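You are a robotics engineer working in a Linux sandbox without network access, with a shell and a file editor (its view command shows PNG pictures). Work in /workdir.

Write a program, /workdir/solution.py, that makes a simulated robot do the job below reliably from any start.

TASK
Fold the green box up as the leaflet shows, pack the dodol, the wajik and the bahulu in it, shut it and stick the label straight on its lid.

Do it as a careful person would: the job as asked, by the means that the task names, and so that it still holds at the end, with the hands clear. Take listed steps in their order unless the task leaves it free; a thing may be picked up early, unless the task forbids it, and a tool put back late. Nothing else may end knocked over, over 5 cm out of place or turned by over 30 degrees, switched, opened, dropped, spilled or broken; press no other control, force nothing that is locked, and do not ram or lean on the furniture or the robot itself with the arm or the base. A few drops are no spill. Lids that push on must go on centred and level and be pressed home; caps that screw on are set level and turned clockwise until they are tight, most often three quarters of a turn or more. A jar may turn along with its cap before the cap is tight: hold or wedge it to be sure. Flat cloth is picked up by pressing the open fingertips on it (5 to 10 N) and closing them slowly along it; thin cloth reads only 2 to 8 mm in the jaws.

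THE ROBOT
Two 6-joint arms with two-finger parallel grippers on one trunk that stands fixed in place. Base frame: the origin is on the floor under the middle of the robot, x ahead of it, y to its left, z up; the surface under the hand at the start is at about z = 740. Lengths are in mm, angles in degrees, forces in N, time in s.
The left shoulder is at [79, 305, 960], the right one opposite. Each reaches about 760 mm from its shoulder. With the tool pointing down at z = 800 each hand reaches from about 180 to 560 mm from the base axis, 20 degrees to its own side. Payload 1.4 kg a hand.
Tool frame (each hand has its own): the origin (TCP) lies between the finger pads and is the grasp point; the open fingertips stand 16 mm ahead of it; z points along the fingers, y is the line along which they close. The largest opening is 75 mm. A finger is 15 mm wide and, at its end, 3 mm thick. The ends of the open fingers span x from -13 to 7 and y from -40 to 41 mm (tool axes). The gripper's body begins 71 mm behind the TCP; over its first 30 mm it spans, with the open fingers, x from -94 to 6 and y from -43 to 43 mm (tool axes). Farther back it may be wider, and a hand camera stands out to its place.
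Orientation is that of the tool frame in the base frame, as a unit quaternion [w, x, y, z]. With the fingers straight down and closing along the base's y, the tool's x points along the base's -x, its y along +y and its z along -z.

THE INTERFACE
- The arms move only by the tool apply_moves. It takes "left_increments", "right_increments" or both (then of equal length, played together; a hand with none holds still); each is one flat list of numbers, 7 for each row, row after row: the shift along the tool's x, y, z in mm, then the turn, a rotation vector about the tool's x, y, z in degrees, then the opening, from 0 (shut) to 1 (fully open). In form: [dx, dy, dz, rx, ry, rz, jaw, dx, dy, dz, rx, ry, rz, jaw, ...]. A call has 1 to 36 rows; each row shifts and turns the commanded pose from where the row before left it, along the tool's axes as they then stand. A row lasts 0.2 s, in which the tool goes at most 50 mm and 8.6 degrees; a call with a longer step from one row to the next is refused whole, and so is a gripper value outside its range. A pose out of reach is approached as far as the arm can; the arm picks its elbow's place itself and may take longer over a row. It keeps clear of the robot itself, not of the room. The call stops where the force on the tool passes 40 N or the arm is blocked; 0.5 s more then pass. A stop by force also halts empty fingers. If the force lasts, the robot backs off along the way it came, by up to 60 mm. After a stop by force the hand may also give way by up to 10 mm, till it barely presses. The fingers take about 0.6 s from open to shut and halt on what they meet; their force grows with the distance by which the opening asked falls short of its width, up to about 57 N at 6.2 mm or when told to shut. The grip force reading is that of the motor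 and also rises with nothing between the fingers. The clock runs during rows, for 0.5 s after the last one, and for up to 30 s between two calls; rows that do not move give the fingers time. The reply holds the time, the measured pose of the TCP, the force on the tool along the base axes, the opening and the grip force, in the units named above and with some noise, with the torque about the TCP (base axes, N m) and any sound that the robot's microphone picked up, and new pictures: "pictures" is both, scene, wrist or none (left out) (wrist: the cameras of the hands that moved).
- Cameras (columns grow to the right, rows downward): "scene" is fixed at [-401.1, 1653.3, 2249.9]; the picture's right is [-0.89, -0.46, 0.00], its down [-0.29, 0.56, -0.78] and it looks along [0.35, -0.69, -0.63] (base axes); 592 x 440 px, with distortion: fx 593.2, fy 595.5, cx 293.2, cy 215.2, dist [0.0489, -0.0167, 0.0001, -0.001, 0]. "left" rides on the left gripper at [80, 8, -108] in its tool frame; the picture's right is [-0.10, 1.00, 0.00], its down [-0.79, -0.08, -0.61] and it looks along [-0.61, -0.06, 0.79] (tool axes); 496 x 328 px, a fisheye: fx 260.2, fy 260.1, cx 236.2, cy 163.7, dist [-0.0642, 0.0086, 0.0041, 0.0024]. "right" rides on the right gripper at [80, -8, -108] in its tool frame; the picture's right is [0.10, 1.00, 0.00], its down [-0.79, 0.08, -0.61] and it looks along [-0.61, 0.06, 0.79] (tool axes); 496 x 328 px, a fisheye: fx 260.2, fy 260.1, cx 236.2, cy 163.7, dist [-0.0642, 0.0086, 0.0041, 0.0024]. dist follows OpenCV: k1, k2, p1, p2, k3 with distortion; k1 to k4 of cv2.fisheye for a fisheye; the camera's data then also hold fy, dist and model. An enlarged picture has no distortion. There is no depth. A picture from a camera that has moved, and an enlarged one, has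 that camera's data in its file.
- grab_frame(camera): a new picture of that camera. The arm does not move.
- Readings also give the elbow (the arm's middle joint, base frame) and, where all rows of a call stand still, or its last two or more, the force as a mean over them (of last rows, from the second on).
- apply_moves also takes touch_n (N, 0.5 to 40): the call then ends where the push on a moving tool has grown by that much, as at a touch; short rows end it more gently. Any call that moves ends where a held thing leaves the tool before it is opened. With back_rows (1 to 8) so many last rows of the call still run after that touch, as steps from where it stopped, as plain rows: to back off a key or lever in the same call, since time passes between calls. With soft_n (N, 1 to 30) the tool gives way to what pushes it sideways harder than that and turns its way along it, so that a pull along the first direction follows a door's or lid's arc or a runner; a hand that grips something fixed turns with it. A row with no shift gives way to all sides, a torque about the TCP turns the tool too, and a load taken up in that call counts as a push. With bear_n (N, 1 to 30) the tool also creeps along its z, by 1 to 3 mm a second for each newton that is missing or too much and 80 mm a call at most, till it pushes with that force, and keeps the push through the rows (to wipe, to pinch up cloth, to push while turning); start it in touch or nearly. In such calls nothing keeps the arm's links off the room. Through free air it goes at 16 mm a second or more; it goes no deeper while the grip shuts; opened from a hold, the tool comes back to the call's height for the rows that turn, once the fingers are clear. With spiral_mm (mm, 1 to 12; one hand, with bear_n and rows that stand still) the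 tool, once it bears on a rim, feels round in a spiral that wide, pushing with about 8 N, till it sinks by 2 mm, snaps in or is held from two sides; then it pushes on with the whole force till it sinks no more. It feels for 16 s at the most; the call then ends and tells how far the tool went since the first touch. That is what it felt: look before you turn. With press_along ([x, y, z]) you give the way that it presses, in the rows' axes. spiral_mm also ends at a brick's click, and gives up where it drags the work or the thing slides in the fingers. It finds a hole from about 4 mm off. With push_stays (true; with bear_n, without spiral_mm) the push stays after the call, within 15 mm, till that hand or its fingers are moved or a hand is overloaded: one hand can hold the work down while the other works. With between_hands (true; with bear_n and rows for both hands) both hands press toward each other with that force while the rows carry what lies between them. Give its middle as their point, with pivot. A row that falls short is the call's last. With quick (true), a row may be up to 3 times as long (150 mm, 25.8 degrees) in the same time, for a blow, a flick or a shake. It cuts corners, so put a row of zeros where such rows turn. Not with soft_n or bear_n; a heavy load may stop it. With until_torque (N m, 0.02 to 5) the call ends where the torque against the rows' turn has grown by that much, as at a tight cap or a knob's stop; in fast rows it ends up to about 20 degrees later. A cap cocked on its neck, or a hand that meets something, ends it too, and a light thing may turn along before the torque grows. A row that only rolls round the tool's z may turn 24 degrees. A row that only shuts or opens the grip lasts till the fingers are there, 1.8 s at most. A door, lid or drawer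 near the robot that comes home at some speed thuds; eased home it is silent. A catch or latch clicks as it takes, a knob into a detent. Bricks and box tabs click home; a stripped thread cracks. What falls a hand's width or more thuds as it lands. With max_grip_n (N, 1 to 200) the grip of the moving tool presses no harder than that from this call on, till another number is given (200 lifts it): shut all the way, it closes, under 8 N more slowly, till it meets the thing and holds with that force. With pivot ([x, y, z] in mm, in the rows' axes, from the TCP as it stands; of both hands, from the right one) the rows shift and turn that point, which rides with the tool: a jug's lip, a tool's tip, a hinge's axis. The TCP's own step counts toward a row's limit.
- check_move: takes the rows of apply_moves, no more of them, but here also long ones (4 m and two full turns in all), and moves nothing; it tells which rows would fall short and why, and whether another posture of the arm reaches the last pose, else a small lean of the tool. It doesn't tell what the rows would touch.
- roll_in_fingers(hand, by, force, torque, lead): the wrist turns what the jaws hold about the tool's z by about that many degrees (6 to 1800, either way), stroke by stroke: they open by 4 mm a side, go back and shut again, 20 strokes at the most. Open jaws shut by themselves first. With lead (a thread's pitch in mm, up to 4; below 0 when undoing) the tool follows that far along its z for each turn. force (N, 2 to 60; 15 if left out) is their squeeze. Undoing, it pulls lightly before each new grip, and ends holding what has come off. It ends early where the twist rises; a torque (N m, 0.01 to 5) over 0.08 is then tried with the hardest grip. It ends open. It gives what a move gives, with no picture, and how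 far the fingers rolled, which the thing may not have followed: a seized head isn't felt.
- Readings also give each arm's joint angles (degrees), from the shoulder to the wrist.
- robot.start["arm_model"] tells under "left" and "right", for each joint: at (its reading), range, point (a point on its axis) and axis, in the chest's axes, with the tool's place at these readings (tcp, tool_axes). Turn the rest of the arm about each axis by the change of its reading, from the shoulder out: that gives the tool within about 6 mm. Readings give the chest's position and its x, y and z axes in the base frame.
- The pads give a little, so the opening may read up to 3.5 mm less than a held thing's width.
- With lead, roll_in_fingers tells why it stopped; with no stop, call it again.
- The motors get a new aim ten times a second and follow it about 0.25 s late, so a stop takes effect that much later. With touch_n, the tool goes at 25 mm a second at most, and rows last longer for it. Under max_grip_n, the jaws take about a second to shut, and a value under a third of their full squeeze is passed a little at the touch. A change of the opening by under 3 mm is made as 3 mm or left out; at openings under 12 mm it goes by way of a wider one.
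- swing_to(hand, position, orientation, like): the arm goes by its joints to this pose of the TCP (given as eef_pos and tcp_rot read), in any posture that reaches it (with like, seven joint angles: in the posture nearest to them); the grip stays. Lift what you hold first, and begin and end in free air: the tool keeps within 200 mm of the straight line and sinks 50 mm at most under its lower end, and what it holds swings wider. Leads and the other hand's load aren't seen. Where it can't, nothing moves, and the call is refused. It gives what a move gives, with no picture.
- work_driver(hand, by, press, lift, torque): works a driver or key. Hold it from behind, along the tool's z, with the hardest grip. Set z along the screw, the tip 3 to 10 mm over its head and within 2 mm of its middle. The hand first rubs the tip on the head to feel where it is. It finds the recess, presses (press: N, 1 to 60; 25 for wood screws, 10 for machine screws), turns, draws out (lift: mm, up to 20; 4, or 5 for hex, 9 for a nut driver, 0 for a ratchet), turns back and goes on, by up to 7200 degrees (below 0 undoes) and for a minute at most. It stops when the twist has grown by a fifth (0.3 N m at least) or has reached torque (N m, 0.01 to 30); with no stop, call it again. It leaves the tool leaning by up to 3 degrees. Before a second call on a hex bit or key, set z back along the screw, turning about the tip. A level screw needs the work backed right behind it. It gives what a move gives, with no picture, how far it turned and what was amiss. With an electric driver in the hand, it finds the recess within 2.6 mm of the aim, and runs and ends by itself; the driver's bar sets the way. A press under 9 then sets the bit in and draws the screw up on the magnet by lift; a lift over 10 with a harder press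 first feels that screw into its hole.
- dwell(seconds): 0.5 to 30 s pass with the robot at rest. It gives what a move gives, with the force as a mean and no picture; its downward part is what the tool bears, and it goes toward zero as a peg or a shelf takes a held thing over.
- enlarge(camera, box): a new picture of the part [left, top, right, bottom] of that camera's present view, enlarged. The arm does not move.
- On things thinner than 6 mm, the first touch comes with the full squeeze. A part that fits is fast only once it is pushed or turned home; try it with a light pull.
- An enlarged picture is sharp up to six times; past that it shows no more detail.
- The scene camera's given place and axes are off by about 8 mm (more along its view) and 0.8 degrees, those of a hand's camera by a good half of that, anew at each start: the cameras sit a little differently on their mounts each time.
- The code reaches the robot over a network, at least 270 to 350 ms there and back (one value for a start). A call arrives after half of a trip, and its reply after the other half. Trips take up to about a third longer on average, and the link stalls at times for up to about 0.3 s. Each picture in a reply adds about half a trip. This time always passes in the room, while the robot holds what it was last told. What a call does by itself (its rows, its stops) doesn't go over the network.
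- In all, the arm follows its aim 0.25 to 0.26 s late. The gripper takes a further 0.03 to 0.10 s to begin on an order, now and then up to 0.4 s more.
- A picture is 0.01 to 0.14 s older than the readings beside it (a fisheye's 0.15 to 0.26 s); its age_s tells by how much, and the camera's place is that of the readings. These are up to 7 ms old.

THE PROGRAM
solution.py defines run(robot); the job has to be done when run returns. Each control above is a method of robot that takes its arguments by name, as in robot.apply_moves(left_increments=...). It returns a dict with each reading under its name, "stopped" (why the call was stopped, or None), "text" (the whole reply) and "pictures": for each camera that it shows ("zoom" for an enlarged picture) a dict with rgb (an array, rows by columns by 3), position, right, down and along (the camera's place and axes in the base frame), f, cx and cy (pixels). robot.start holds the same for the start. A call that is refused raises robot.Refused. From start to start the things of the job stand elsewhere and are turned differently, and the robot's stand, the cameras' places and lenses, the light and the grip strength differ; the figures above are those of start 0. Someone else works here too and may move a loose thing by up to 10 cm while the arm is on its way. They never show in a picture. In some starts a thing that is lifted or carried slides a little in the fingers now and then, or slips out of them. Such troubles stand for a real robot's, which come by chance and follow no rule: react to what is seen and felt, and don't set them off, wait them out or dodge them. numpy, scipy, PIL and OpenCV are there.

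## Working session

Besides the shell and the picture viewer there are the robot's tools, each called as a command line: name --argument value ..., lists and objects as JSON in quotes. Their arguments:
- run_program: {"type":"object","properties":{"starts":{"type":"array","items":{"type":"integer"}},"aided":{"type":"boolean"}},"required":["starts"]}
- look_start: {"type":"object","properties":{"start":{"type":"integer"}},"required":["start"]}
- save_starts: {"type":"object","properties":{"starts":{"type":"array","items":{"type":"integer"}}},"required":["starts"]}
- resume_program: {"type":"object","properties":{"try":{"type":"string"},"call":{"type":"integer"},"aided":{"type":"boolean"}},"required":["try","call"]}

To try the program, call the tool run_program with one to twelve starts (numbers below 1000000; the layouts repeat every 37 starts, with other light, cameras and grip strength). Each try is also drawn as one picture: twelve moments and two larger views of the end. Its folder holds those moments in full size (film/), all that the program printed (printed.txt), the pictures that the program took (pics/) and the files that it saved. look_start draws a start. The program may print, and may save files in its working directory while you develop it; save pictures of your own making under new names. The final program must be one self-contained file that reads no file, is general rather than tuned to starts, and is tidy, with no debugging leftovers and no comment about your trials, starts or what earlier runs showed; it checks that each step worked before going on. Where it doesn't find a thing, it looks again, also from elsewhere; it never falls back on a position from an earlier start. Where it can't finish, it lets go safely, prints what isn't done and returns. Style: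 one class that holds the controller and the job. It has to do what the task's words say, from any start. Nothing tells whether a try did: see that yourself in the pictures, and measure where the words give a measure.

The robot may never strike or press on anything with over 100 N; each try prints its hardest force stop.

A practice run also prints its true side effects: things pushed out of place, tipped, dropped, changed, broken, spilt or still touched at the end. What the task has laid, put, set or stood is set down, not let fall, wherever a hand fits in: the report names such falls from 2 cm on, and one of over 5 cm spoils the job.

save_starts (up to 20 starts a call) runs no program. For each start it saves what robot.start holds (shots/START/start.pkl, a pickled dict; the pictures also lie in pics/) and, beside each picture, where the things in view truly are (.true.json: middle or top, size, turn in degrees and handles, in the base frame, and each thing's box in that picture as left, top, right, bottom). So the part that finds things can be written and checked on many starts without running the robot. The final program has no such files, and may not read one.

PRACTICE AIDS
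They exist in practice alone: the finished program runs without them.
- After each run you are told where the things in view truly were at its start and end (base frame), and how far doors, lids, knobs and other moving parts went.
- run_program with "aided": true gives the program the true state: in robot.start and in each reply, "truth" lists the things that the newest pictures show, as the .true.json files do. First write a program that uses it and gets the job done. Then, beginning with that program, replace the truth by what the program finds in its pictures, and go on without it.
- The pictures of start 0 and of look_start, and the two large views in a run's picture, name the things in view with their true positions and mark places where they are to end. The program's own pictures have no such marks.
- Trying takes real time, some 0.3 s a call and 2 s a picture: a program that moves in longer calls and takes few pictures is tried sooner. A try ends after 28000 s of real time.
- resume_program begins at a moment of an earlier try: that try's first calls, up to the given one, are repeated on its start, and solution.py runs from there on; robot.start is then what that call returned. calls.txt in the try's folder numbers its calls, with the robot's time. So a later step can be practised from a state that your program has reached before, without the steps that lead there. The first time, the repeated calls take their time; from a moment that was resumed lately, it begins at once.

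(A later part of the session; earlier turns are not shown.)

```bash
cd /workdir; cat src/50_pack.py src/60_work.py
```

```text
    # ---------------------------------------------------------------- packing

    @staticmethod
    def sweet_grips():
        """The poses of a hand on a sweet, and their costs."""
        lean, offset = choices(GRIP_LEANS, GRIP_OFFSETS)
        return placed(spin(Z, 90) @ spin(Y, 180 + lean), np.c_[0 * lean, offset, 3 + 0 * lean],
                      np.c_[6.3 * np.sign(lean), 0 * lean, 0 * lean]), abs(lean) / 4 + abs(offset) / 3

    def sweet_step(self, title, name, places, costs, jaws, grips=None):
        """A hand comes down to a sweet at one of some places (box frame), changes its opening and goes up again."""
        poses, grip_costs = self.sweet_grips()
        k, grip = choices(range(len(places)), range(len(poses)) if grips is None else grips)
        goals = places[k] @ poses[grip]
        lifts = ((0, -36, 92), (0, -4, 72), (0, -2, 24)) if title == "put" else ((0, 0, 55), (0, 0, 24))
        ways = [to(shift(lift) @ goals, step=20) for lift in lifts]
        step = self.step(f"{title} the {name}", self.put, costs[k] + grip_costs[grip], (name, *self.packed),
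                         above=[dict(ways[0], jaw=jaws[0])], near=ways[1:], down=[to(goals, step=8)],
                         jaw=[to(jaw=jaws[1], rows=2)], up=[dict(way) for way in ways[::-1]])
        step.grips, step.name, step.places, step.down = grip, name, places[k], goals
        return step

    def takes(self, name, grips=None, askew=False):
        """The jobs that take a sweet off the table, the best first. Askew, the fingers turn it as they close."""
        yaw, roll = choices((0, 16, -16, 32, -32), (0, 9, -9)) if askew else np.zeros((2, 1))
        turns = pose(spin(Z, yaw) @ spin(Y, roll), np.outer(abs(roll) / 2.6, Z))
        places = inv(self.box) @ self.things[name][1] @ np.vstack([turns, pose(spin(Z, 180)) @ turns])
        step = self.sweet_step("take", name, places, np.tile(abs(yaw) / 2 + abs(roll), 2), (OPEN if askew else 68, SWEET[0]), grips)
        return sorted((job for h in HANDS for job in self.variants(step, h, self.box, 0, 60)), key=lambda job: job.cost)

    def take(self, job):
        """Takes a sweet with a light grip, after a last look at it from above."""
        h, name = job.hand, job.step.name
        planned = self.things[name][1]
        self.approach(job)
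        view = self.shoot(h)
        seen = view.found.get(name)
        if seen is None and self.sweet_at(view, name, carry(planned, np.outer((-34, -27, 27, 34), Y) + SWEET * Z)).sum() > 1:
            seen = planned
        if seen is None or norm(seen[:3, 3] - planned[:3, 3]) > 20:
            raise Snag(f"the {name} is not where it was")
        turn = wrap(2 * (heading(seen) - heading(planned))) / 2
        job.place = planar(*seen[:2, 3], heading(planned) + turn) @ inv(planned) @ self.box
        for phase in ("near", "down"):
            self.play(job, phase)
            self.settle(h)
        self.arms[h].load = 40
        self.play(job, "jaw", max_grip_n=SWEET_GRIP)
        self.await_jaws(h)
        self.note(name, None)
        self.check_grip(h, name)
        self.play(job, "up")
        self.check_grip(h, name)

    def nudge_step(self, name, side, end):
        """Shut fingers push a sweet's long side, in the middle or at one end, to where it is easier to take."""
        place, shoulder = self.things[name][1], self.arms["left"].points[0]
        shares = np.array([0, 0.25, 0.5, 0.75, 1])
        moves = swing(-17 * end * Y, Z, 60 * side * end * shares) if end else shift(np.outer(shares, -70 * side * X))
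        start, after = (carry(inv(place @ move), shoulder)[:2] for move in moves[[0, -1]])
        turns, tilts = uprights((20, 36, 50, 58))
        turns = spin(Z, np.degrees(np.arctan2(start[1], start[0]))) @ turns
        balls, radii = carry(pose(turns, 8 * Z), self.fingers[:, :3]), self.fingers[:, 3]
        out = SWEET[0] / 2 + np.where(balls[..., 2] - radii < SWEET[2], radii - side * balls[..., 0], 0).max(1).clip(max=13)
        goals = inv(self.box) @ place @ pose(turns, carry(moves, np.c_[side * out, 29 * end + 0 * out, 8 + 0 * out]))
        clear = shift((inv(self.box) @ place)[:3, 0] * side * 7) @ goals[0]
        costs = tilts / 12 + out / 8 + max(norm(after) - 560, 260 - norm(after), 0) / 2 + abs(unit(after)[0]) * (8 if norm(after) < 625 else -12)
        step = self.step("push the " + name, self.nudge, costs, (name,), above=[to(shift(0, 0, 40) @ clear, jaw=0)], near=[to(clear, step=12)],
                         push=[to(goal, step=9) for goal in goals], leave=[to(shift(0, 0, 50) @ goals[-1])])
        step.name, step.aim = name, place @ moves[-1]
        return step if norm(after) < max(norm(start), 610) else None

    def free_sweet(self, name):
        """Pushes a sweet that can't be taken as it lies, or moves the box away from it."""
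        steps = [self.nudge_step(name, side, end) for side in (1, -1) for end in (1, 0, -1)]
        jobs = [self.arrange(step, self.box) for step in steps if step]
        if any(jobs):
            return self.nudge(min(filter(None, jobs), key=lambda job: job.step.costs[job.hand][job.index]))
        self.obstacles[name] = block(self.things[name][1], np.array([170, 170, 200]))
        self.advance([(0, self.spread_step(0))], move=True)

    def nudge(self, job):
        self.approach(job)
        self.play(job, "near", max_grip_n=200)
        self.settle(job.hand)
        self.play(job, "push")
        self.note(job.step.name, job.step.aim)
        self.play(job, "leave")

    def check_grip(self, h, name):
        if not SWEET[0] - 8 < self.width(h) < SWEET[0] + 5:
            self.arms[h].load = 0
            raise Snag(f"the {name} is not in the fingers")

    def sweet_at(self, view, name, points):
        """Whether a view shows a sweet's wrapper at each of some points."""
        return sample(np.float32(self.wrappers(view)[name]), project(view.camera, carry(inv(self.eye(view)), points)), 0) > 0.5

    def slipped(self, job, view):
        """How far the sweet has slid along itself in the fingers, from where its nearer end is seen."""
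        h, step = job.hand, job.step
        sweet = self.where(h) @ inv(step.down[job.index]) @ step.places[job.index]
        way = np.sign(carry(inv(sweet), self.eye(view)[:3, 3])[1])
        offs = np.arange(-18.0, 19)
        height = SWEET[2] * (abs(carry(inv(sweet), self.eye(view)[:3, 3])[1]) < SWEET[1] / 2)
        seen = self.sweet_at(view, step.name, carry(sweet, np.outer(way * (SWEET[1] / 2 + offs), Y) + height * Z))
        return sweet[:3, 1] * way * (offs[seen].max() + 0.5 if seen.any() else 0)

    def put(self, job):
        """Sets down the sweet that a hand carries."""
        h, a = job.hand, self.arms[job.hand]
        self.begin(job)
        self.check_grip(h, job.step.name)
        job.place = shift(-self.slipped(job, self.shoot(h)) * (1, 1, 0)) @ job.place
        self.play(job, "near")
        self.settle(h)
        self.check_grip(h, job.step.name)
        self.play(job, "down")
        self.move({h: to(force=-1.5 * Z, rows=2)})
        self.note(job.step.name, job.place @ job.step.places[job.index] @ shift(0, 0, -job.step.places[job.index, 2, 3]))
        a.load = 0
        self.play(job, "jaw")
        self.play(job, "up")

    def put_step(self, name, places, costs, takes=None):
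        """The step that sets a sweet down at one of some places: with any grip, or with those by which it can be taken."""
        grips = takes and sorted({job.step.grips[job.index] for job in takes})
        step = self.sweet_step("put", name, np.vstack([places, places @ pose(spin(Z, 180))]), np.tile(costs, 2), (SWEET[0], SWEET[0] + 9), grips)
        for h in HANDS if takes else ():
            step.gaps[h][~np.isin(step.grips, [job.step.grips[job.index] for job in takes if job.hand == h])] = -1
        return step

    def free_spots(self, grips):
        """Poses (box frame) on the free table at which the left hand can take a sweet with one of some grips, and their costs."""
        x, y, yaw = choices(np.arange(self.table_edge + 80, 540, 40), range(100, 520, 40), range(0, 360, 24))
        places = planar(x, y, yaw)
        blocks = [*self.obstacles.values(), *self.box_slabs().values(), block(self.box, np.array([200, 110, 3]))]
        room = np.min([box_distance(carry(inv(frame), places[:, :3, 3] + 30 * Z), low - 200 * Z, high) for frame, low, high in blocks], 0)
        q, spare = self.motor_angles("left", places[:, None] @ self.sweet_grips()[0][grips])
        k = np.flatnonzero((room > 55) & (spare.max(1) > 8))
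        k = k[self.room(self.body("left", q[k, spare[k].argmax(1)], OPEN)) > 8]
        costs = self.random.uniform(0, 8, len(k)) - np.minimum(room[k], 130) / 4 - np.minimum(spare[k].max(1), 20) / 2
        best = np.argsort(costs)[:24]
        return inv(self.box) @ places[k[best]], costs[best]

    def shift_sweet(self, take, put, grips):
        """Takes a sweet and sets it down. If that fails with it still held, sets it down on the table."""
        try:
            self.take(take)
            put.step.run(put)
        except Snag as snag:
            if self.arms[take.hand].load:
                with suppress(Snag):
                    self.check_grip(take.hand, take.step.name)
            self.recover(snag)
            self.inspect(take.hand, {})
            for step in (put.step, self.put_step(take.step.name, *self.free_spots(grips), [take])) * 2:
                step.gaps[take.hand][step.grips != take.step.grips[take.index]], step.gaps[OTHER[take.hand]][:] = -1, -1
                job = self.arms[take.hand].load and self.arrange(step, self.box)
                with suppress(Snag):
                    job and self.put(job)

    def spread_step(self, x):
        """Shut fingers go down between the sweets and open, to make room for one more."""
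        y, flip, lean = choices((4, -4, -12), (1, -1), (0, 14, -14, 24, -24, 32, -32))
        goals = placed(spin(Z, 90 * flip) @ spin(Y, 180 + lean), np.c_[x + 0 * y, y, 8 + 0 * y],
                       np.c_[6.3 * np.sign(lean) - 4, 0 * y, 0 * y])
        return self.step("make room", self.play_all, abs(lean) / 4 + abs(y - 4), tuple(SWEETS), above=[to(shift(0, -24, 80) @ goals, jaw=OPEN)],
                         near=[to(jaw=0, rows=3), to(shift(0, -4, 60) @ goals), to(shift(0, 0, 22) @ goals, step=25)], down=[to(goals, step=8)],
                         spread=[to(jaw=jaw, rows=2) for jaw in (20, 32, 44, 56)] 
                         + [to(jaw=40, rows=2), to(shift(0, -4, 60) @ goals), to(shift(0, -24, 80) @ goals)])

    def play_all(self, job):
        self.begin(job)
        for phase in list(job.step.phases)[1:]:
            self.play(job, phase, max_grip_n=200)
            if phase == "near":
                self.settle(job.hand)

    def pack(self, name):
        """One try at bringing a sweet into the box, or a step toward it. Tells whether it was there already."""
        if name in self.packed:
            return True
        if self.packed:
            self.view_inside()
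        xs = np.arange(-34.0, 35)
        ends = [carry(spot, np.outer((-42, 0, 42), Y))[:, 0] for other, spot in self.packed.items() if other != name]
        room = np.min([abs(xs[:, None] - end).min(1) - SWEET[0] / 2 for end in ends] or [99 - xs], 0)
        x, room = xs[room.argmax()], room.max()
        if 6 < room < 30 and self.failures.get("make room", 0) < 3:
            self.advance([(0, self.spread_step(x))])
            return
        self.seek(name)
        if name in self.packed:
            return
        slot = planar(x, 2, 0, 2 * HALF_CARD + SWEET[2] * (room < 26))[None]
        step = self.put_step(name, slot, np.zeros(1))
        grips = np.unique(step.grips[step.gaps["left"] >= min(step.gaps["left"].max(), 1)])
        takes = self.takes(name, grips)
        step = takes and self.put_step(name, slot, np.zeros(1), takes)
        put = step and self.arrange(step, self.box)
        if takes and not put:
            return self.advance([(0, step)], move=True)
        if not put:
            takes = self.takes(name) or self.takes(name, askew=True)
            put = takes and self.arrange(self.put_step(name, *self.free_spots(grips), takes[:12]), self.box)
        if not put:
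            return self.free_sweet(name)
        take = next(job for job in takes if job.hand == put.hand and job.step.grips[job.index] == put.step.grips[put.index])
        self.shift_sweet(take, put, grips)
        self.seek(name)

    # ---------------------------------------------------------------- shutting

    def squeeze_step(self, name, handle, yaw, peak):
        """One finger sweeps a flap of the upright lid round and squeezes it toward the lid, which the other finger backs.

        The other hand steadies the lid by another of its flaps.
        """
        panel, rest, lid = self.panels[name], self.angles[name], self.folded()["lid"]
        spots, leans = ((0, 24, -24, 48, -48), (0, 14, -14, 28, -28)) if name == "tuck" else ((178 * panel.axis[1],), (40, 30, 48, 55, 20))
        spot, flip, lean = choices(spots, (1, -1), leans)
        x, costs = panel.axis * flip[:, None], abs(lean - leans[0]) / 5
        lean = lean * np.where(x[:, 1] > 0.5, -1, 1)
        turns = spin(panel.axis, -yaw) @ aimed(-panel.way * cos(lean[:, None]) + x * sin(lean[:, None]), x)
        after = self.set_by(rest, peak, FLAP_TIME)

        def at(a, share=1.0, clear=0, back=0, radius=44, **more):
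            frame, wide = self.folded({name: a})[name], max(a, 90)
            jaw = radius * max(sin(wide) / cos(yaw), sin(wide + yaw)) + 3 + (peak - wide) / 10
            tip = np.c_[-6.3 * np.sign(lean), np.sign(turns[:, 2, 1]) * (jaw / 2 + 2.7 * max(cos(a), 0)), 0 * flip]
            point = carry(frame, (panel.hinge + radius * panel.way + panel.axis * spot[:, None]) * (1, 1, 0) - clear * Z)
            force = frame[:3, 2] * (1, a < 100, 1) * share * self.moment(name, a if share == 1 else peak) / radius
            return to(placed(lid[:3, :3] @ turns, point, tip) @ shift(0, 0, -back), jaw=jaw, at=tip, force=force, angles={name: a}, **more)

        angles = [a for a in (15, 30, 45, 60, 75, 90, 105, 120, 134) if rest + 6 < a < peak - 6]
        step = self.step(
            f"bend {name} at {yaw} by {handle}", self.push, costs, (name, "lid"), True,
            above=[at(rest, 0, 15, 65)], over=[at(rest, 0, 15)] + [at(a, rows=1 + (a > 100)) for a in (rest, *angles, peak)],
            leave=[at(136, 0.7, radius=34, rows=3), at(112, 0.3, radius=36, rows=3), at(after, 0, radius=38, rows=2),
                   at(after - 6, 0, 8, radius=38), at(after - 6, 0, 8, 60)])
        step.holds, step.after, step.disturbs = dict(over=FLAP_TIME), {name: after}, ["lid", handle]
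        spots, depth = ((10, -10, 35, -35, 58, -58), 38) if handle == "tuck" else ((160 * self.panels[handle].axis[1],), 20)
        ways, _, costs = self.pinch_ways(handle, spots, (0, 14, -14, 28, -28, 42, -42, 55, -55), self.angles[handle], depth, True)
        step.holders, step.hold = self.step("hold", None, costs, (handle,), above=ways[:1], on=[dict(ways[1], angles={name: 125})]), 1.0
        return step

    def shut_step(self, tilt):
        """The front finger pushes the tuck down, both squeeze it to the lid, swing the lid over and steer the tuck in."""
        spot, flip, lean = choices((0, 24, -24, 48, -48), (1, -1), (0, 14, -14, 28, -28))
        x, costs = X * flip[:, None], abs(lean) / 4 + abs(spot) / 8 + abs(tilt) / 3
        upright = aimed(-Z * cos(lean[:, None]) + x * sin(lean[:, None]), x)
        start, rest = self.angles["lid"], self.angles["tuck"]

        def at(lid, tuck, point, finger, jaw, force, **more):
            tip = np.c_[-6.3 * np.sign(lean), finger * np.sign(upright[:, 1, 1]) * jaw / 2, 0 * lean]
            return to(placed(turn(lid) @ upright, point + X * spot[:, None], tip), jaw=jaw, at=tip, force=force,
                      angles={"lid": lid, "tuck": tuck}, **more)

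        def turn(lid):
            return spin(X, tilt + np.interp(lid, (46, 67, 70), (0, 13, 0)))

        def on_tuck(tuck, up=0):
            lid = max(start, np.interp(tuck - rest, (0, 18), (0, 14)))
            frames = self.folded({"lid": lid, "tuck": tuck})
            point = carry(frames["tuck"], (self.panels["tuck"].hinge + 44 * Y) * Y)
            way = unit(carry(frames["lid"], self.panels["lid"].hinge) - point)
            return at(lid, tuck, point + up * Z, -1, OPEN, way * self.moment("tuck", tuck) / 44)

        def on_lid(lid, tuck=None, clear=0, up=0, press=0.6, **more):
            frames, across = self.folded({"lid": lid, "tuck": tuck or 90}), turn(lid) @ Y
            corner, normal = carry(frames["lid"], self.panels["tuck"].hinge * Y + HALF_CARD * Y), frames["tuck"][:3, 2]
            rear = corner - np.interp(lid, (14, 44, 70, 90), (36, 42, 42, 22)) * frames["lid"][:3, 1]
            jaw = min((rear - corner) @ normal / (across @ normal), OPEN) if tuck else OPEN
            return at(lid, tuck or 90, rear + across * clear + Z * up, 1, jaw, frames["lid"][:3, 2] * press, **more)

        first = max(start, 14)
        step = self.step(
            "shut the lid", self.shut, costs, ("lid", "tuck"), above=[on_tuck(rest, 55)], near=[on_tuck(rest, 12)],
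            over=[on_tuck(tuck) for tuck in np.linspace(rest, max(rest, 130 - first), 4)],
            tuck=[on_lid(min(first, 46), tuck - max(first - 30, 0), 2, rows=3) for tuck in (126, 140, 152)],
            down=[on_lid(lid, max(178 - lid, 150), 2, rows=2) for lid in (25, 36, 46, 53, 60, 67) if lid > min(first, 46)],
            home=[on_lid(70, 110, rows=2), on_lid(72, rows=3), on_lid(82, rows=2), on_lid(90, press=3, rows=2), on_lid(90, press=14, rows=3), to(rows=2)],
            leave=[on_lid(90, press=0, rows=2), on_lid(90, None, 0, 60, 0)])
        step.after, step.disturbs, step.mishaps = {"lid": 90}, ["tuck"], [{"lid": angle} for angle in (15, 30, 46, 60, 76)]
        return step

    def shut(self, job):
        self.begin(job)
        for phase in ("near", "over", "tuck", "down", "home", "leave"):
            self.play(job, phase, max_grip_n=200)
            if phase in ("near", "tuck"):
                self.settle(job.hand)

    def press_step(self, title, points, force):
        """Shut fingertips press straight down on some points, one after the other."""
        turns, tilts = uprights()
        ways = []
        for point in points:
            ways += [to(pose(turns, point + 9 * Z), force=0 * Z, rows=2), to(pose(turns, point), force=-2 * Z),
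                     to(force=-force * Z, rows=2), to(rows=2), to(pose(turns, point + 9 * Z), force=0 * Z, rows=2)]
        return self.step(title, self.play_all, tilts / 3, tuple(self.panels), above=[to(pose(turns, points[0] + 70 * Z), jaw=OPEN)],
                         near=[to(jaw=0, rows=3), to(pose(turns, points[0] + 15 * Z))], press=ways,
                         leave=[to(pose(turns, points[-1] + 70 * Z))])

    def shut_lid(self):
        """One try at shutting the lid, at a place where it can then be labelled. Tells whether it was shut already."""
        a = self.angles
        if a["lid"] > 86:
            return True
        steps = []
        if a["lid"] < 20:
            steps = [(abs(yaw) / 10, self.squeeze_step(side + " wing", "tuck", yaw, 151))
                     for side in HANDS if a[side + " wing"] < 81 for yaw in (0, 18, -18)]
            steps = steps or [(abs(yaw) / 10, self.squeeze_step("tuck", side + " wing", yaw, 153))
                              for side in HANDS if a["tuck"] < 70 for yaw in (0, 15, -15)]
        if a["lid"] > 64 and not self.failures.get("press the lid home"):
            steps = [(0, self.press_step("press the lid home", [LID - 40 * Y + x * X for x in (0, 55, -55)], 15))]
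            steps[0][1].after = {"lid": 90}
        if not steps:
            steps, lay = [(0, self.shut_step(tilt)) for tilt in (0, -5)], self.lay_step(self.peels())
            for _, step in steps:
                step.needs = [lay]
            self.failures.pop("press the lid home", 0)
        self.advance(steps)

    # ---------------------------------------------------------------- labelling

    @staticmethod
    def label_grips(places):
        """Poses of a hand that holds the end of a label at some places; their slopes, and which finger is below."""
        k, slope, flip = choices(range(len(places)), (45, 35, 55, 65), (1, -1))
        turns = aimed(Y * cos(slope[:, None]) - Z * sin(slope[:, None]), X * flip[:, None])
        return places[k], pose(turns, -LABEL_GRIP * Y), slope, flip

    def peel_step(self):
        """A hand pinches the end of the label that stands out from the feeder, and draws the label off."""
        places, grips, slopes, flips = self.label_grips((inv(self.box) @ self.things["label"][1])[None])
        step = self.step("peel the label", self.peel, abs(slopes - 40) / 2, ("label", "feeder"),
                         above=[to(places @ grips @ shift(0, 0, -60), jaw=44)], near=[to(places @ grips @ shift(0, 0, -25))],
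                         on=[to(places @ grips)], pinch=[to(jaw=22, rows=2), to(places @ grips @ shift(0, 0, -1), jaw=0, rows=4)],
                         off=[to(places @ shift(0, -back, up) @ grips, step=6) for back, up in ((6, 8), (18, 30), (30, 85))])
        step.flips = flips
        return step

    def peels(self):
        step = self.peel_step()
        return sorted((job for h in HANDS for job in self.variants(step, h, self.box, 0, 8)), key=lambda job: job.cost)

    def peel(self, job):
        h = job.hand
        self.approach(job)
        for phase in ("near", "on"):
            self.play(job, phase)
            self.settle(h)
        self.play(job, "pinch", max_grip_n=200)
        self.play(job, "off")

    def lay_step(self, peels, middle=LID):
        """The label's free end is set on the lid and the rest lowered after it; the other hand holds it while the fingers leave."""
        places, grips, slopes, flips = self.label_grips(planar(*middle[:2], np.array([0, 180]), middle[2]))
        free = LABEL[1] / 2 + LABEL_GRIP

        def at(angle, up=0, back=0, jaw=0, **more):
            lifts = np.c_[0 * slopes, LABEL_DRAG + free * (1 - cos(angle)) - back + jaw / 2 * sin(slopes),
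                          free * sin(angle) + up + (3 + jaw / 2) * cos(slopes)]
            return to(places @ shift(lifts) @ grips, jaw=jaw, **more)

        step = self.step("lay the label", self.lay, abs(slopes - 45) / 2, tuple(self.panels), True,
                         above=[at(slopes, 40, angles={"lid": 90, "tuck": 90})], near=[at(slopes, 12)],
                         down=[at(slopes * share, step=6) for share in (1, 0.75, 0.5, 0.25, 0)] + [to(force=-2 * Z, rows=2)],
                         leave=[at(0 * slopes, 1, 0, 20, force=0 * Z, rows=3), at(0 * slopes, 3, 34, 20, step=5), at(0 * slopes, 60, 50, 20)])
        step.spots, step.hold = [middle + (x, y, 0) for x in (0, 16, -16) for y in (-32, -22, 22, 32)], 7.0
        step.held_from = -4
        for h in HANDS:
            step.gaps[h][~np.isin(flips, [job.step.flips[job.index] for job in peels if job.hand == h])] = -1
        step.flips = flips
        return step

    def lay(self, job):
        self.begin(job)
        self.play(job, "near")
        self.settle(job.hand)
        self.play(job, "down")
        with suppress(Snag):
            self.hold(job)
        self.play(job, "leave")
        self.end(job)

    def label_on_lid(self, middle=LID):
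        """The label's pose in the box frame, if it is seen lying on the lid."""
        view = self.view_of("right", self.box @ shift(middle), np.r_[LABEL * 1.5, 0], (190, 260))
        if view and self.look("right", view):
            place = self.spot_label(view, carry(self.box, middle), 45, True)
            return None if place is None else inv(self.box) @ place
        return None

    def stick_label(self, middle=LID):
        """One try at taking the label to the lid and rubbing it on. Tells whether it is there."""
        self.seek_label()
        peels = self.peels()
        lay = self.arrange(self.lay_step(peels, middle), self.box)
        if not lay:
            raise Snag("the label can't be brought to the lid")
        self.peel(next(job for job in peels if job.hand == lay.hand and job.step.flips[job.index] == lay.step.flips[lay.index]))
        self.lay(lay)
        place = self.label_on_lid(middle)
        if place is not None:
            spots = carry(place, [(x, y, 0) for x, y in ((0, 0), (-19, 29), (19, 29), (19, 0), (19, -29), (-19, -29), (-19, 0))])
            self.advance([(0, self.press_step("press the label on", spots, 7))])
        return place is not None

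    # ---------------------------------------------------------------- the job

    def get_bearings(self):
        """Learns the errors of both arms from the flat blank, and finds the table's edge and the things."""
        views = [self.prepare(h, self.robot.start["pictures"][h]) for h in HANDS]
        for view in views:
            self.fit_mount(view)
            self.look(view.hand, view)
        for h in HANDS:
            self.park(OTHER[h])
            views += self.calibrate(h, 9)
            colours = np.vstack([view.rgb[::6, ::6].reshape(-1, 3) for view in views if view.hand == h])
            self.arms[h].white = np.median(colours[colours.min(1) > np.percentile(colours.min(1), 60)], 0)
        self.table_edge = self.find_table_edge(views)
        self.note_leaflet()
        for view in views:
            self.notice(view)
            if view.hand == "right" and "label" not in self.things:
                self.note_label(view)
        self.seek_label()
        for name in SWEETS:
            if name not in self.things:
                self.seek(name)
        self.note_leaflet()

    def note_leaflet(self):
        """Keeps the arms from the back of the table, where the leaflet stands, except where things are known to lie."""
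        back = max(self.table_edge + 460, carry(self.box, self.edges.points)[:, 0].max())
        ys = [place[1, 3] for _, place in self.things.values() if place[0, 3] > back - 110]
        left, right = min([y - 85 for y in ys if y > 0] + [600]), max([y + 85 for y in ys if y < 0] + [-600])
        self.obstacles["leaflet"] = (planar(back, 0, 0) @ pose(spin(Y, 20)), np.array([0, right, 0]), np.array([200, left, 300]))

    def persist(self, lack, one_try, tries):
        """Repeats a stage until it finds that it is done."""
        for _ in range(tries):
            try:
                if one_try():
                    return
            except Snag as snag:
                self.recover(snag)
                self.inspect("left", {})
        raise Snag(lack)

    def work(self):
        try:
            self.get_bearings()
            self.persist("the box is not folded", self.fold_tray, 75)
            for name in SWEETS:
                self.persist(f"the {name} is not packed", lambda: self.pack(name), 12)
            self.persist("the lid is not shut", self.shut_lid, 20)
            self.persist("the label is not on the lid", self.stick_label, 5)
            self.persist("the lid has not stayed shut", self.shut_lid, 3)
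            print("done")
        except Snag as snag:
            print("not done:", snag)
        for h in HANDS:
            with suppress(Snag):
                self.arms[h].load = 0
                self.travel(h, shift(0, 0, 60) @ self.arms[h].goal, OPEN)
                self.park(h)
```

```bash
cd /workdir; cat mk.sh; cat > ex/x9.py <<'EOF'
LIMIT, REPEAT = 1560, 2.9
def run(robot):
    p = resumed(robot, '/workdir/runs/028_start13/ck19_call234.pkl'); p.clicks = 0; p.count = {}
    try: experiment(p, 1)
    except Exception: say(traceback.format_exc())
    p.dump()
EOF
python3 - <<'EOF'
s=open('/workdir/ex/x2.py').read()
s=s.replace("Packer.play(s, job, phase, **o); s.state(phase, job.hand,", "Packer.play(s, job, phase, **o); phase = phase if isinstance(phase, str) else 'f%.0f' % phase[0]['force'][2]; s.state(phase, job.hand,")
open('/workdir/ex/x2.py','w').write(s)
EOF
./mk.sh x9; sed -i 's/^LIMIT, REPEAT = 1560, 2.9/LIMIT, REPEAT = 1560, 0.9/' solution.py;  timeout 500 python3 smoke.py runs/028_start13/ck19_call234.pkl 9000 | cut -c1-150 | tail -32; ./mk.sh x9
```

```text
#!/bin/bash
# mk.sh [experiment]: builds solution.py
cd /workdir
if [ -z "$1" ]; then cat src/*.py > solution.py; elif [ $1 = x2 ]; then cat src/[0-8]*.py ex/dev.py ex/x2.py ex/res.py > solution.py; else cat src/[0-8]*.py ex/dev.py ex/x2.py ex/res.py ex/$1.py > solution.py; fi
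python3 -m pyflakes solution.py 2>/dev/null; python3 -c "import ast;ast.parse(open('solution.py').read())"
[283] press t=821.2 | l tip[-138.4  -54.9  -86. ] err[ -43.4  -87.7 -101.1] F[-0.3 -0.7 -0.7] w12.5 g0 | r tip[167.2 -49.5 -56.1] err[ 41.1 -49.5 -57.
[285] f-27 t=822.2 | l tip[-138.4  -54.9  -86. ] err[ -43.4  -87.7 -101.1] F[-0.3 -0.7 -0.7] w12.5 g0 | r tip[167.2 -49.5 -56.1] err[ 41.1 -49.5 -57.5
[286] f-39 t=823.2 | l tip[-138.4  -54.9  -86. ] err[ -43.4  -87.7 -101.1] F[-0.3 -0.7 -0.7] w12.5 g0 | r tip[167.2 -49.5 -56.1] err[ 41.1 -49.5 -57.5
[287] f-27 t=824.2 | l tip[-141.4  -55.4  -87. ] err[ -45.5  -88.2 -102.2] F[-0.3 -0.7 -0.7] w12.5 g0 | r tip[167.2 -49.5 -56.1] err[ 41.1 -49.5 -57.5
[288] f-39 t=825.2 | l tip[-141.4  -55.4  -87. ] err[ -45.5  -88.2 -102.2] F[-0.3 -0.7 -0.7] w12.5 g0 | r tip[167.2 -49.5 -56.1] err[ 41.1 -49.5 -57.5
[289] f-27 t=826.2 | l tip[-139.9  -54.4  -87.8] err[ -43.1  -87.2 -103. ] F[-0.3 -0.7 -0.7] w12.5 g0 | r tip[167.2 -49.5 -56.1] err[ 41.1 -49.5 -57.5
[290] f-39 t=827.2 | l tip[-139.9  -54.4  -87.8] err[ -43.1  -87.2 -103. ] F[-0.3 -0.7 -0.7] w12.5 g0 | r tip[167.2 -49.5 -56.1] err[ 41.1 -49.5 -57.5
[291] f-27 t=828.2 | l tip[-140.2  -54.4  -87.9] err[ -42.4  -87.2 -103.1] F[-0.3 -0.7 -0.7] w12.5 g0 | r tip[167.2 -49.5 -56.1] err[ 41.1 -49.5 -57.5
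[292] f-39 t=829.2 | l tip[-140.2  -54.4  -87.9] err[ -42.4  -87.2 -103.1] F[-0.3 -0.7 -0.7] w12.5 g0 | r tip[167.2 -49.5 -56.1] err[ 41.1 -49.5 -57.5
[293] f-27 t=830.2 | l tip[-140.6  -54.3  -88. ] err[ -41.9  -87.1 -103.3] F[-0.3 -0.7 -0.7] w12.5 g0 | r tip[167.2 -49.5 -56.1] err[ 41.1 -49.5 -57.5
[294] f-39 t=831.2 | l tip[-140.6  -54.3  -88. ] err[ -41.9  -87.1 -103.3] F[-0.3 -0.7 -0.7] w12.5 g0 | r tip[167.2 -49.5 -56.1] err[ 41.1 -49.5 -57.5
[295] f-27 t=832.2 | l tip[-141.1  -54.2  -88.1] err[ -41.5  -87.  -103.5] F[-0.3 -0.7 -0.7] w12.5 g0 | r tip[167.2 -49.5 -56.1] err[ 41.1 -49.5 -57.5
[296] f-39 t=833.2 | l tip[-141.1  -54.2  -88.1] err[ -41.5  -87.  -103.5] F[-0.3 -0.7 -0.7] w12.5 g0 | r tip[167.2 -49.5 -56.1] err[ 41.1 -49.5 -57.5
[297] f-27 t=834.2 | l tip[-141.5  -54.1  -88.2] err[ -41.   -86.9 -103.7] F[-0.3 -0.7 -0.7] w12.5 g0 | r tip[167.2 -49.5 -56.1] err[ 41.1 -49.5 -57.5
[298] f-39 t=835.2 | l tip[-141.5  -54.1  -88.2] err[ -41.   -86.9 -103.7] F[-0.3 -0.7 -0.7] w12.5 g0 | r tip[167.2 -49.5 -56.1] err[ 41.1 -49.5 -57.5
[299] f-27 t=836.2 | l tip[-141.9  -54.   -88.3] err[ -40.5  -86.8 -103.9] F[-0.3 -0.7 -0.7] w12.5 g0 | r tip[167.2 -49.5 -56.1] err[ 41.1 -49.5 -57.5
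[300] f-39 t=837.2 | l tip[-141.9  -54.   -88.3] err[ -40.5  -86.8 -103.9] F[-0.3 -0.7 -0.7] w12.5 g0 | r tip[167.2 -49.5 -56.1] err[ 41.1 -49.5 -57.5
[301] leave t=838.2 | l tip[-97.3  33.5  89.7] err[-2.3  0.7 -5.5] F[-0.3 -0.7 -0.7] w30.0 g0 | r tip[167.2 -49.5 -56.1] err[ 41.1 -49.5 -57.5] F[ 0.5
  look left [305] NONE 1.6s
  look left [308] NONE 1.3s
  look right [311] NONE 1.3s
  look left [314] NONE 2.1s
  look left [316] NONE 1.5s
  look right [319] NONE 1.4s
  look left [321] NONE 1.5s
  look left [324] NONE 1.2s
  look right [327] NONE 1.7s
   INSPECT False {'left outer': (90, 50), 'left inner': (90, 54)}
steps 21 fold
END Over()
[327] end t=854.2 B464,-62,742,-103,0 lfe=74.2 liw=53.7 llw=0.6 low=49.7 rbe=67.9 rfe=75.6 riw=25.9 rwt=0.6
```

```bash
cd /workdir; cat > /tmp/e.py <<'EOF'
from ed import edit
edit('40_fold.py',
(('    def roll(self, job):', '    def flap_steps('), '''    def roll(self, job):
        h, palm = job.hand, job.step.palm
        self.begin(job)
        self.hold(job)
        for phase in ("over", "down", "squeeze"):
            self.play(job, phase, max_grip_n=200)
        self.clicks = 0
        for shove in (35, 39, 39):
            for _ in range(4):
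                if self.width(h) > 9.5 and not self.clicks:
                    wider = max(self.width(h) + 7, 18)
                    self.play(job, [palm(0, wider, 3, rows=3), palm(0, wider, 11, rows=3), palm(0, 0, 8, rows=6)])
            if self.width(h) < 14 and not self.clicks:
                self.press_tabs(job, shove)
        self.play(job, "leave")
        self.end(job)

    def press_tabs(self, job, shove):
        """The palm shoves the wall's top down while the fingertips swing its tabs over their slots, until these click."""
        with suppress(Snag):
            self.play(job, "press")
            self.wait(4)
        for swing in range(8):
            steady, hard = (job.step.palm(0, 12.5, force, swing, **more) for force, more in ((RIDGE_PRESS, {}), (shove, dict(lag=SHOVE_LAG))))
            for ways in ([dict(steady, rows=3)], [hard, hard, steady]):
                with suppress(Snag):
                    self.clicks or self.play(job, ways, quick=len(ways) > 1)

'''))
EOF
PYTHONPATH=. python3 /tmp/e.py; ./mk.sh x9; sed -i 's/^LIMIT, REPEAT = 1560, 2.9/LIMIT, REPEAT = 1560, 0.9/' solution.py;  timeout 500 python3 smoke.py runs/028_start13/ck19_call234.pkl 9000 | cut -c1-100 | tail -14; ./mk.sh x9
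```

```text
  look left [305] NONE 1.6s
  look left [308] NONE 1.4s
  look right [311] NONE 1.3s
  look left [314] NONE 2.1s
  look left [316] NONE 1.5s
  look right [319] NONE 1.4s
  look left [321] NONE 1.6s
  look left [324] NONE 1.3s
  look right [327] NONE 1.9s
   INSPECT False {'left outer': (90, 50), 'left inner': (90, 54)}
steps 21 fold
END Over()
[327] end t=854.2 B464,-62,742,-103,0 lfe=74.2 liw=53.7 llw=0.6 low=49.7 rbe=67.9 rfe=75.6 riw=25.9 
```

resume_program --try "028_start13" --call 234 --aided true

```text
start 13: the program ran to its end; ended at 1129 s after 157 calls; force stops 0; side effects: none; picture: runs/036_start13/film.png
truly, at the start (base frame, mm): green box middle [419.0, 20.0, 741.0], turned 156.0 degrees; dodol middle [578.0, 381.0, 749.0], turned 107.0 degrees; green box inside top [417.0, 17.0, 743.0], turned 156.0 degrees; wajik middle [562.0, 247.0, 749.0], turned 161.0 degrees; bahulu middle [400.0, 222.0, 749.0], turned 97.0 degrees; label middle [435.0, -444.0, 815.0], turned -57.0 degrees; green box lid middle [351.0, -135.0, 741.0], turned to -0.0 degrees (shut 90.0, open 0.0); green box right lid wing middle [250.0, -91.0, 741.0], turned to 0.0 degrees (shut 90.0, open 0.0); green box back wall middle [384.0, -58.0, 741.0], turned to -0.0 degrees (shut 90.0, open 0.0); green box tuck flap middle [319.0, -209.0, 741.0], turned to -0.0 degrees (shut 90.0, open 0.0); green box right back ear middle [276.0, -9.0, 741.0], turned to 0.0 degrees (shut 90.0, open 0.0); green box right front ear middle [344.0, 145.0, 741.0], turned to -0.0 degrees (shut 90.0, open 0.0); green box left lid wing middle [452.0, -179.0, 741.0], turned to 0.0 degrees (shut 90.0, open 0.0); green box front wall middle [453.0, 98.0, 741.0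], turned to 0.0 degrees (shut 90.0, open 0.0); green box left back ear middle [494.0, -104.0, 741.0], turned to 0.0 degrees (shut 90.0, open 0.0); green box right outer wall middle [300.0, 72.0, 741.0], turned to -0.0 degrees (shut 90.0, open 0.0)
truly, at the end (base frame, mm): green box middle [398.0, -27.0, 742.0], turned -90.0 degrees; dodol middle [578.0, 381.0, 749.0], turned 107.0 degrees; green box inside top [402.0, -27.0, 743.0], turned -90.0 degrees; wajik middle [562.0, 247.0, 749.0], turned 161.0 degrees; bahulu middle [400.0, 222.0, 749.0], turned 97.0 degrees; label middle [435.0, -444.0, 815.0], turned -57.0 degrees; green box tuck flap middle [523.0, -27.0, 924.0], turned to 4.5 degrees (shut 90.0, open 0.0); green box left inner wall middle [398.0, 118.0, 818.0], turned to 61.1 degrees (shut 90.0, open 0.0); green box lid middle [495.0, -27.0, 849.0], turned to -1.2 degrees (shut 90.0, open 0.0); green box right lid wing middle [495.0, -137.0, 849.0], turned to 1.1 degrees (shut 90.0, open 0.0); green box left wall top middle [398.0, 121.0, 785.0], turned to -1.2 degrees (shut 90.0, open 0.0); green box right back ear middle [443.0, -132.0, 777.0], turned to 65.7 degrees (shut 90.0, open 0.0); green box left front ear middle [363.0, 70.0, 775.0], turned to 84.3 degrees (shut 90.0, open 0.0); green box left lid wing middle [495.0, 83.0, 849.0], turned to -1.4 degrees (shut 90.0, open 0.0); green box right front ear middle [363.0, -128.0, 775.0], turned to 75.6 degrees (shut 90.0, open 0.0); green box back wall middle [464.0, -27.0, 771.0], turned to 69.0 degrees (shut 90.0, open 0.0)
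truly, parts that move: green box lid turns from 90 (shut) to 0 (open) degrees: -0 at the start, -1.8 to -0 on the way, -1.2 at the end; green box right lid wing turns from 90 (shut) to 0 (open) degrees: 0 at the start, 0 to 1.2 on the way, 1.1 at the end; green box back wall turns from 90 (shut) to 0 (open) degrees: -0 at the start, -0 to 77.9 on the way, 69 at the end; green box tuck flap turns from 90 (shut) to 0 (open) degrees: -0 at the start, -0 to 4.5 on the way, 4.5 at the end; green box right back ear turns from 90 (shut) to 0 (open) degrees: 0 at the start, 0 to 76 on the way, 65.7 at the end; green box right front ear turns from 90 (shut) to 0 (open) degrees: -0 at the start, -0 to 93 on the way, 75.6 at the end; green box left lid wing turns from 90 (shut) to 0 (open) degrees: 0 at the start, -1.6 to 0.6 on the way, -1.4 at the end; green box front wall turns from 90 (shut) to 0 (open) degrees: 0 at the start, 0 to 84.5 on the way, 81.4 at the end
```

```bash
cd /workdir; cat sm.sh; wc runs/036_start13/out.txt; grep -v "^  look" runs/036_start13/out.txt | sed 's/; the commanded.*//' | cut -c1-330 | head -50
```

```text
#!/bin/bash
# sm.sh file: one line per step
python3 - "$@" <<'PY'
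import sys,re
for f in sys.argv[1:]:
    print('#',f); cur=''; n=0
    for l in open(f):
        l=l.rstrip()
        if l.startswith('==='):
            print(cur[:260]); m=re.match(r'=== (.*) by (\w)\w+ t=(\d+)\S* cost (\S+) along (\[.*?\]) box (\[.*?\])(.*)',l); cur=f"{m[3]} {m[1]} {m[2]} {re.sub(r'[.]\d','',' '.join((m[6]+m[7]).split()))}"; n=None
        elif re.match(r'\[\d+\] (near|pinch|first|over)',l) and n is None: n=re.match(r'\[(\d+)',l)[1]; cur+=f' c{n}'
        elif 'look' in l and '~' in l and 'NEW' in l: cur+=' | '+' '.join(re.findall(r'\w+=\S+\)',l))
        elif 'NONE' in l: cur+=' NONE'
        elif any(k in l for k in ('SNAG','SIM ','STOPPED','SOUND','Error','DONE')): cur+=' !'+' '.join(l.split()).replace('SIM ','')[:70]
    print(cur[:400])
PY
  126  3412 20964 runs/036_start13/out.txt
steps 20 fold
=== roll left by left t=778.2 cost -73 along [ 3.   6.9 -6.5] box [ 464.7  -57.1 -102.2] 
[239] over t=793.2 | l tip[-97.2  35.5  49.7] err[-4.3 -2.3 -7.2] F[-0.3 -0.9  3.7] w66.2 g0 | r tip[131.2  -4.6   4. ] err[ 5.1 -4.6  2.5] F[ 2.2 -4.2 24.3] w44.9 g0 B464,-62,742,-103,0 lbe=87.3 lfe=87.2 liw=106.4 low=83.2 lwt=9.2 rbe=67.9 rfe=75.6 riw=25.9 rwt=0.6
   STOPPED stopped in row 13 (left hand): the held thing left the tool
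   STOPPED stopped in row 2 (left hand): the held thing left the tool
   STOPPED stopped in row 2 (left hand): the held thing left the tool
   STOPPED stopped in row 2 (left hand): the held thing left the tool
   STOPPED stopped in row 2 (left hand): the held thing left the tool
   STOPPED stopped in row 2 (left hand): the held thing left the tool
   STOPPED stopped in row 2 (left hand): the held thing left the tool
   STOPPED stopped in row 2 (left hand): the held thing left the tool
   STOPPED stopped in row 2 (left hand): the held thing left the tool
   STOPPED stopped in row 2 (left hand): the held thing left the tool
   STOPPED stopped in row 2 (left hand): the held thing left the tool
[252] down t=817.5 | l tip[-78.4  31.9  17. ] err[  1.4  -5.8 -11.7] F[1.3 3.1 2.5] w41.0 g2 | r tip[125.7   4.3   4.1] err[-0.4  4.3  2.6] F[ 0.8  1.1 18.5] w45.1 g0 B471,-67,741,-101,0 lbe=89.9 lfe=89.9 liw=126.9 low=90.3 lwt=19.0 rbe=67.9 rfe=75.6 riw=25.9 rwt=0.6
[254] squeeze t=821.2 | l tip[-88.7  32.4  19. ] err[ 6.3 -0.7 -0.7] F[2.2 4.4 1.4] w23.4 g46 | r tip[125.4   4.2   4.6] err[-0.7  4.2  3.1] F[ 1.4  1.2 20.8] w45.2 g0 B470,-67,742,-101,1 lbe=89.5 lfe=89.5 liw=122.6 low=90.0 lwt=40.2 rbe=67.9 rfe=75.6 riw=25.9 rwt=0.6
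[256] f-3 t=825.1 | l tip[-91.   33.   17.1] err[ 3.9 -0.1  2.4] F[ 0.6 -3.2 10. ] w17.4 g45 | r tip[125.5   4.5   4.1] err[-0.6  4.5  2.6] F[-0.2  1.5 19.4] w45.1 g0 B470,-67,741,-101,0 lbe=89.7 lfe=89.7 liw=124.1 low=90.3 lwt=44.9 rbe=67.9 rfe=75.6 riw=25.9 rwt=0.6
[257] f-3 t=828.3 | l tip[-94.   33.4  16.6] err[1.  0.2 1.8] F[-0.1 -2.2 10. ] w11.1 g49 | r tip[125.5   4.4   4.1] err[-0.6  4.4  2.6] F[ 0.7  0.6 20. ] w45.1 g0 B470,-67,741,-101,0 lbe=90.0 lfe=90.0 liw=124.8 low=90.5 lwt=51.3 rbe=67.9 rfe=75.6 riw=25.9 rwt=0.6
[258] f-3 t=831.7 | l tip[-94.5  33.2  16.1] err[0.5 0.  1.4] F[ 1.4 -1.3 10. ] w8.7 g56 | r tip[125.4   4.4   4.2] err[-0.7  4.4  2.7] F[ 0.3  1.6 20.4] w45.1 g0 B470,-67,741,-101,0 lbe=89.9 lfe=89.9 liw=123.9 low=90.5 lwt=55.4 rbe=67.9 rfe=75.6 riw=25.9 rwt=0.6
[259] press t=834.6 | l tip[-93.8  33.2  14.8] err[1.1 0.  0. ] F[ 2.5 -4.3 23.8] w11.3 g5 | r tip[125.3   4.5   4.2] err[-0.8  4.5  2.7] F[-1.   2.2 16.9] w45.1 g0 B470,-67,741,-101,0 lbe=89.9 lfe=89.9 liw=120.6 low=90.4 lwt=56.3 rbe=67.9 rfe=75.6 riw=25.9 rwt=0.6
[261] f-27 t=841.0 | l tip[-94.2  33.   14.5] err[ 0.7 -0.2 -0.3] F[ 1.7 -2.5 22.5] w10.8 g1 | r tip[125.3   4.6   4.1] err[-0.8  4.6  2.6] F[ 0.2  2.4 19.2] w45.1 g0 B470,-67,741,-101,0 lbe=89.9 lfe=89.9 liw=118.9 low=90.3 lwt=59.0 rbe=67.9 rfe=75.6 riw=25.9 rwt=0.6
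   STOPPED stopped in row 5 (left hand): the arm was blocked
[263] f-27 t=845.2 | l tip[-94.5  32.9  11.9] err[ 1.4 -0.3 -2.9] F[-1.2 -5.2 26.7] w10.8 g1 | r tip[125.2   9.1   5.1] err[ 2.6  0.1 -1.2] F[-1.3  2.  15.1] w45.1 g0 B471,-67,741,-101,0 lbe=89.6 lfe=89.6 liw=113.6 low=90.1 lwt=66.2 rbe=67.9 rfe=75.6 riw=25.9 rwt=0.6
   STOPPED stopped in row 4 (left hand): the arm was blocked (hand on something outside)
[265] f-27 t=848.7 | l tip[-92.9  34.6  13.1] err[ 4.   1.4 -1.7] F[ 1.1 -1.3 21.8] w10.8 g0 | r tip[125.5  12.    5.6] err[ 4.5  0.5 -1.9] F[-2.   2.8 11.7] w45.1 g0 B471,-69,741,-102,0 lbe=89.5 lfe=89.5 liw=111.2 low=90.0 lwt=67.7 rbe=67.9 rfe=75.6 riw=25.9 rwt=0.6
[266] f-35 t=850.5 | l tip[-91.9  33.8  12.3] err[ 4.9  0.7 -2.5] F[ 0.6 -2.3 24.7] w11.3 g5 | r tip[125.4  12.1   5.5] err[ 4.5  0.6 -2. ] F[-2.5  0.2 14.7] w45.1 g0 B471,-69,741,-102,0 lbe=90.6 lfe=90.6 liw=108.8 low=90.4 lwt=68.7 rbe=67.9 rfe=75.6 riw=25.9 rwt=0.6
[267] f-27 t=852.0 | l tip[-91.9  35.2  13.1] err[ 5.9  2.  -1.7] F[-1.5 -5.4 24.5] w11.3 g6 | r tip[125.4  12.1   5.5] err[ 4.5  0.6 -2. ] F[-1.3  1.2 12.7] w45.1 g0 B471,-69,741,-102,0 lbe=90.6 lfe=90.6 liw=108.8 low=90.5 lwt=68.7 rbe=67.9 rfe=75.6 riw=25.9 rwt=0.6
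   STOPPED stopped in row 4 (left hand): the arm was blocked (hand on something outside)
[269] f-27 t=855.4 | l tip[-90.6  36.4  13.8] err[ 8.   3.3 -1. ] F[ 1.  -1.6 22. ] w14.1 g2 | r tip[124.5  14.6   5.8] err[ 3.4 -0.3 -1.8] F[-1.7  2.1 13.8] w45.1 g0 B471,-70,741,-102,0 lbe=89.8 lfe=89.8 liw=107.0 low=89.9 lwt=69.5 rbe=68.0 rfe=75.7 riw=25.9 rwt=0.6
   STOPPED stopped in row 5 (left hand): the arm was blocked (hand on something outside)
[271] f-27 t=859.0 | l tip[-89.8  38.4  14.9] err[ 9.8  5.3 -0. ] F[ 2.2  1.6 18. ] w12.9 g0 | r tip[124.   14.6   5.8] err[ 3.5 -2.3 -2. ] F[-2.2  2.  11.4] w45.1 g0 B471,-71,741,-103,0 lbe=89.5 lfe=89.5 liw=108.0 low=89.8 lwt=69.6 rbe=67.9 rfe=75.7 riw=25.9 rwt=0.6
[272] f-35 t=860.9 | l tip[-89.9  38.4  14.9] err[ 9.7  5.2 -0. ] F[ 1.3 -0.5 19.5] w13.2 g1 | r tip[124.   14.6   5.7] err[ 3.5 -2.3 -2.1] F[-1.2  0.6 14.5] w45.1 g0 B471,-71,741,-103,0 lbe=89.5 lfe=89.5 liw=107.9 low=89.7 lwt=69.8 rbe=67.9 rfe=75.7 riw=25.9 rwt=0.6
[273] f-27 t=862.4 | l tip[-90.   38.4  14.7] err[10.6  5.2 -0.3] F[ 1.6 -0.8 21.1] w13.4 g3 | r tip[124.   14.6   5.7] err[ 3.5 -2.3 -2.1] F[-1.6  2.7 14.7] w45.1 g0 B471,-71,741,-103,0 lbe=89.5 lfe=89.5 liw=107.9 low=89.8 lwt=69.8 rbe=67.9 rfe=75.7 riw=25.9 rwt=0.6
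[274] f-35 t=864.5 | l tip[-90.1  37.3  13.9] err[10.4  4.2 -1.1] F[ 0.3  0.2 20.7] w13.4 g4 | r tip[124.   14.7   5.6] err[ 3.6 -2.1 -2.2] F[-0.9  0.4 15.3] w45.2 g0 B471,-71,741,-103,0 lbe=89.5 lfe=89.5 liw=108.0 low=89.8 lwt=69.7 rbe=67.9 rfe=75.7 riw=25.9 rwt=0.6
[275] f-27 t=866.0 | l tip[-90.2  37.8  14. ] err[11.3  4.7 -1.2] F[-0.3 -2.2 23. ] w13.7 g4 | r tip[123.9  14.7   5.6] err[ 3.5 -2.2 -2.2] F[-1.6  1.2 14.6] w45.1 g0 B471,-71,741,-103,0 lbe=90.4 lfe=90.4 liw=108.4 low=90.1 lwt=69.3 rbe=67.9 rfe=75.7 riw=25.9 rwt=0.6
   STOPPED stopped in row 5 (left hand): the arm was blocked (hand on something outside)
[277] f-3 t=871.1 | l tip[-90.6  36.9  16. ] err[4.4 3.7 1.2] F[2.7 3.5 6.4] w8.5 g46 | r tip[123.7  16.5   5.6] err[ 3.3 -0.5 -2. ] F[-1.7  0.8 14.8] w45.1 g0 B472,-71,742,-103,0 lbe=89.5 lfe=89.5 liw=110.4 low=89.9 lwt=69.6 rbe=68.0 rfe=75.7 riw=25.9
[278] press t=874.0 | l tip[-90.6  33.1  11.9] err[ 4.4 -0.1 -2.8] F[ 0.9 -0.8 23.6] w12.0 g0 | r tip[123.6  16.6   5.7] err[ 3.3 -0.4 -2. ] F[-3.   3.  11.4] w44.9 g0 B472,-71,741,-103,0 lbe=89.5 lfe=89.5 liw=107.8 low=89.7 lwt=69.8 rbe=68.0 rfe=75.7 riw=25.9
[280] f-27 t=880.4 | l tip[-90.7  33.   11.8] err[ 4.3 -0.1 -2.9] F[ 1.9 -0.2 23.5] w11.9 g0 | r tip[123.6  16.6   5.6] err[ 3.3 -0.4 -2.1] F[-2.1  1.  14. ] w45.1 g0 B472,-71,741,-103,0 lbe=89.5 lfe=89.5 liw=107.8 low=89.7 lwt=69.8 rbe=68.0 rfe=75.7 riw=25.9
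[281] f-39 t=882.3 | l tip[-89.9  35.2  13.2] err[ 5.1  2.1 -1.5] F[ 2.4 -3.3 23.7] w11.8 g0 | r tip[123.7  16.7   5.5] err[ 3.4 -0.2 -2.1] F[-0.6  0.6 16.2] w45.2 g0 B472,-71,741,-103,0 lbe=89.4 lfe=89.4 liw=107.1 low=89.7 lwt=70.5 rbe=68.0 rfe=75.7 riw=25.9
[282] f-27 t=883.8 | l tip[-89.8  35.2  13.2] err[ 6.1  2.  -1.6] F[ 0.2 -3.7 23.5] w12.0 g1 | r tip[123.7  16.6   5.5] err[ 3.4 -0.4 -2.2] F[-0.3  0.9 14.3] w45.1 g0 B472,-71,741,-103,0 lbe=89.5 lfe=89.5 liw=107.7 low=89.7 lwt=69.8 rbe=68.0 rfe=75.7 riw=25.9
   STOPPED stopped in row 4 (left hand): the arm was blocked (hand on something outside)
[284] f-27 t=887.3 | l tip[-89.5  36.1  13.3] err[ 7.3  3.  -1.5] F[-0.4 -2.9 22.8] w12.5 g2 | r tip[123.1  18.8   6.1] err[ 3.6 -0.4 -1.8] F[-2.3  2.5 12.8] w44.9 g0 B473,-71,741,-103,0 lbe=89.5 lfe=89.5 liw=107.9 low=89.8 lwt=69.7 rbe=68.0 rfe=75.7 riw=25.9
   STOPPED stopped in row 5 (left hand): the arm was blocked (hand on something outside)
   STOPPED stopped in row 4 (left hand): the arm was blocked (hand on something outside)
   STOPPED stopped in row 8 (left hand): the arm was blocked (hand on something outside)
   STOPPED stopped in row 4 (left hand): the arm was blocked (hand on something outside)
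   STOPPED stopped in row 8 (left hand): the arm was blocked (hand on something outside)
   STOPPED stopped in row 4 (left hand): the arm was blocked (hand on something outside)
   STOPPED stopped in row 8 (left hand): the arm was blocked (hand on something outside)
```

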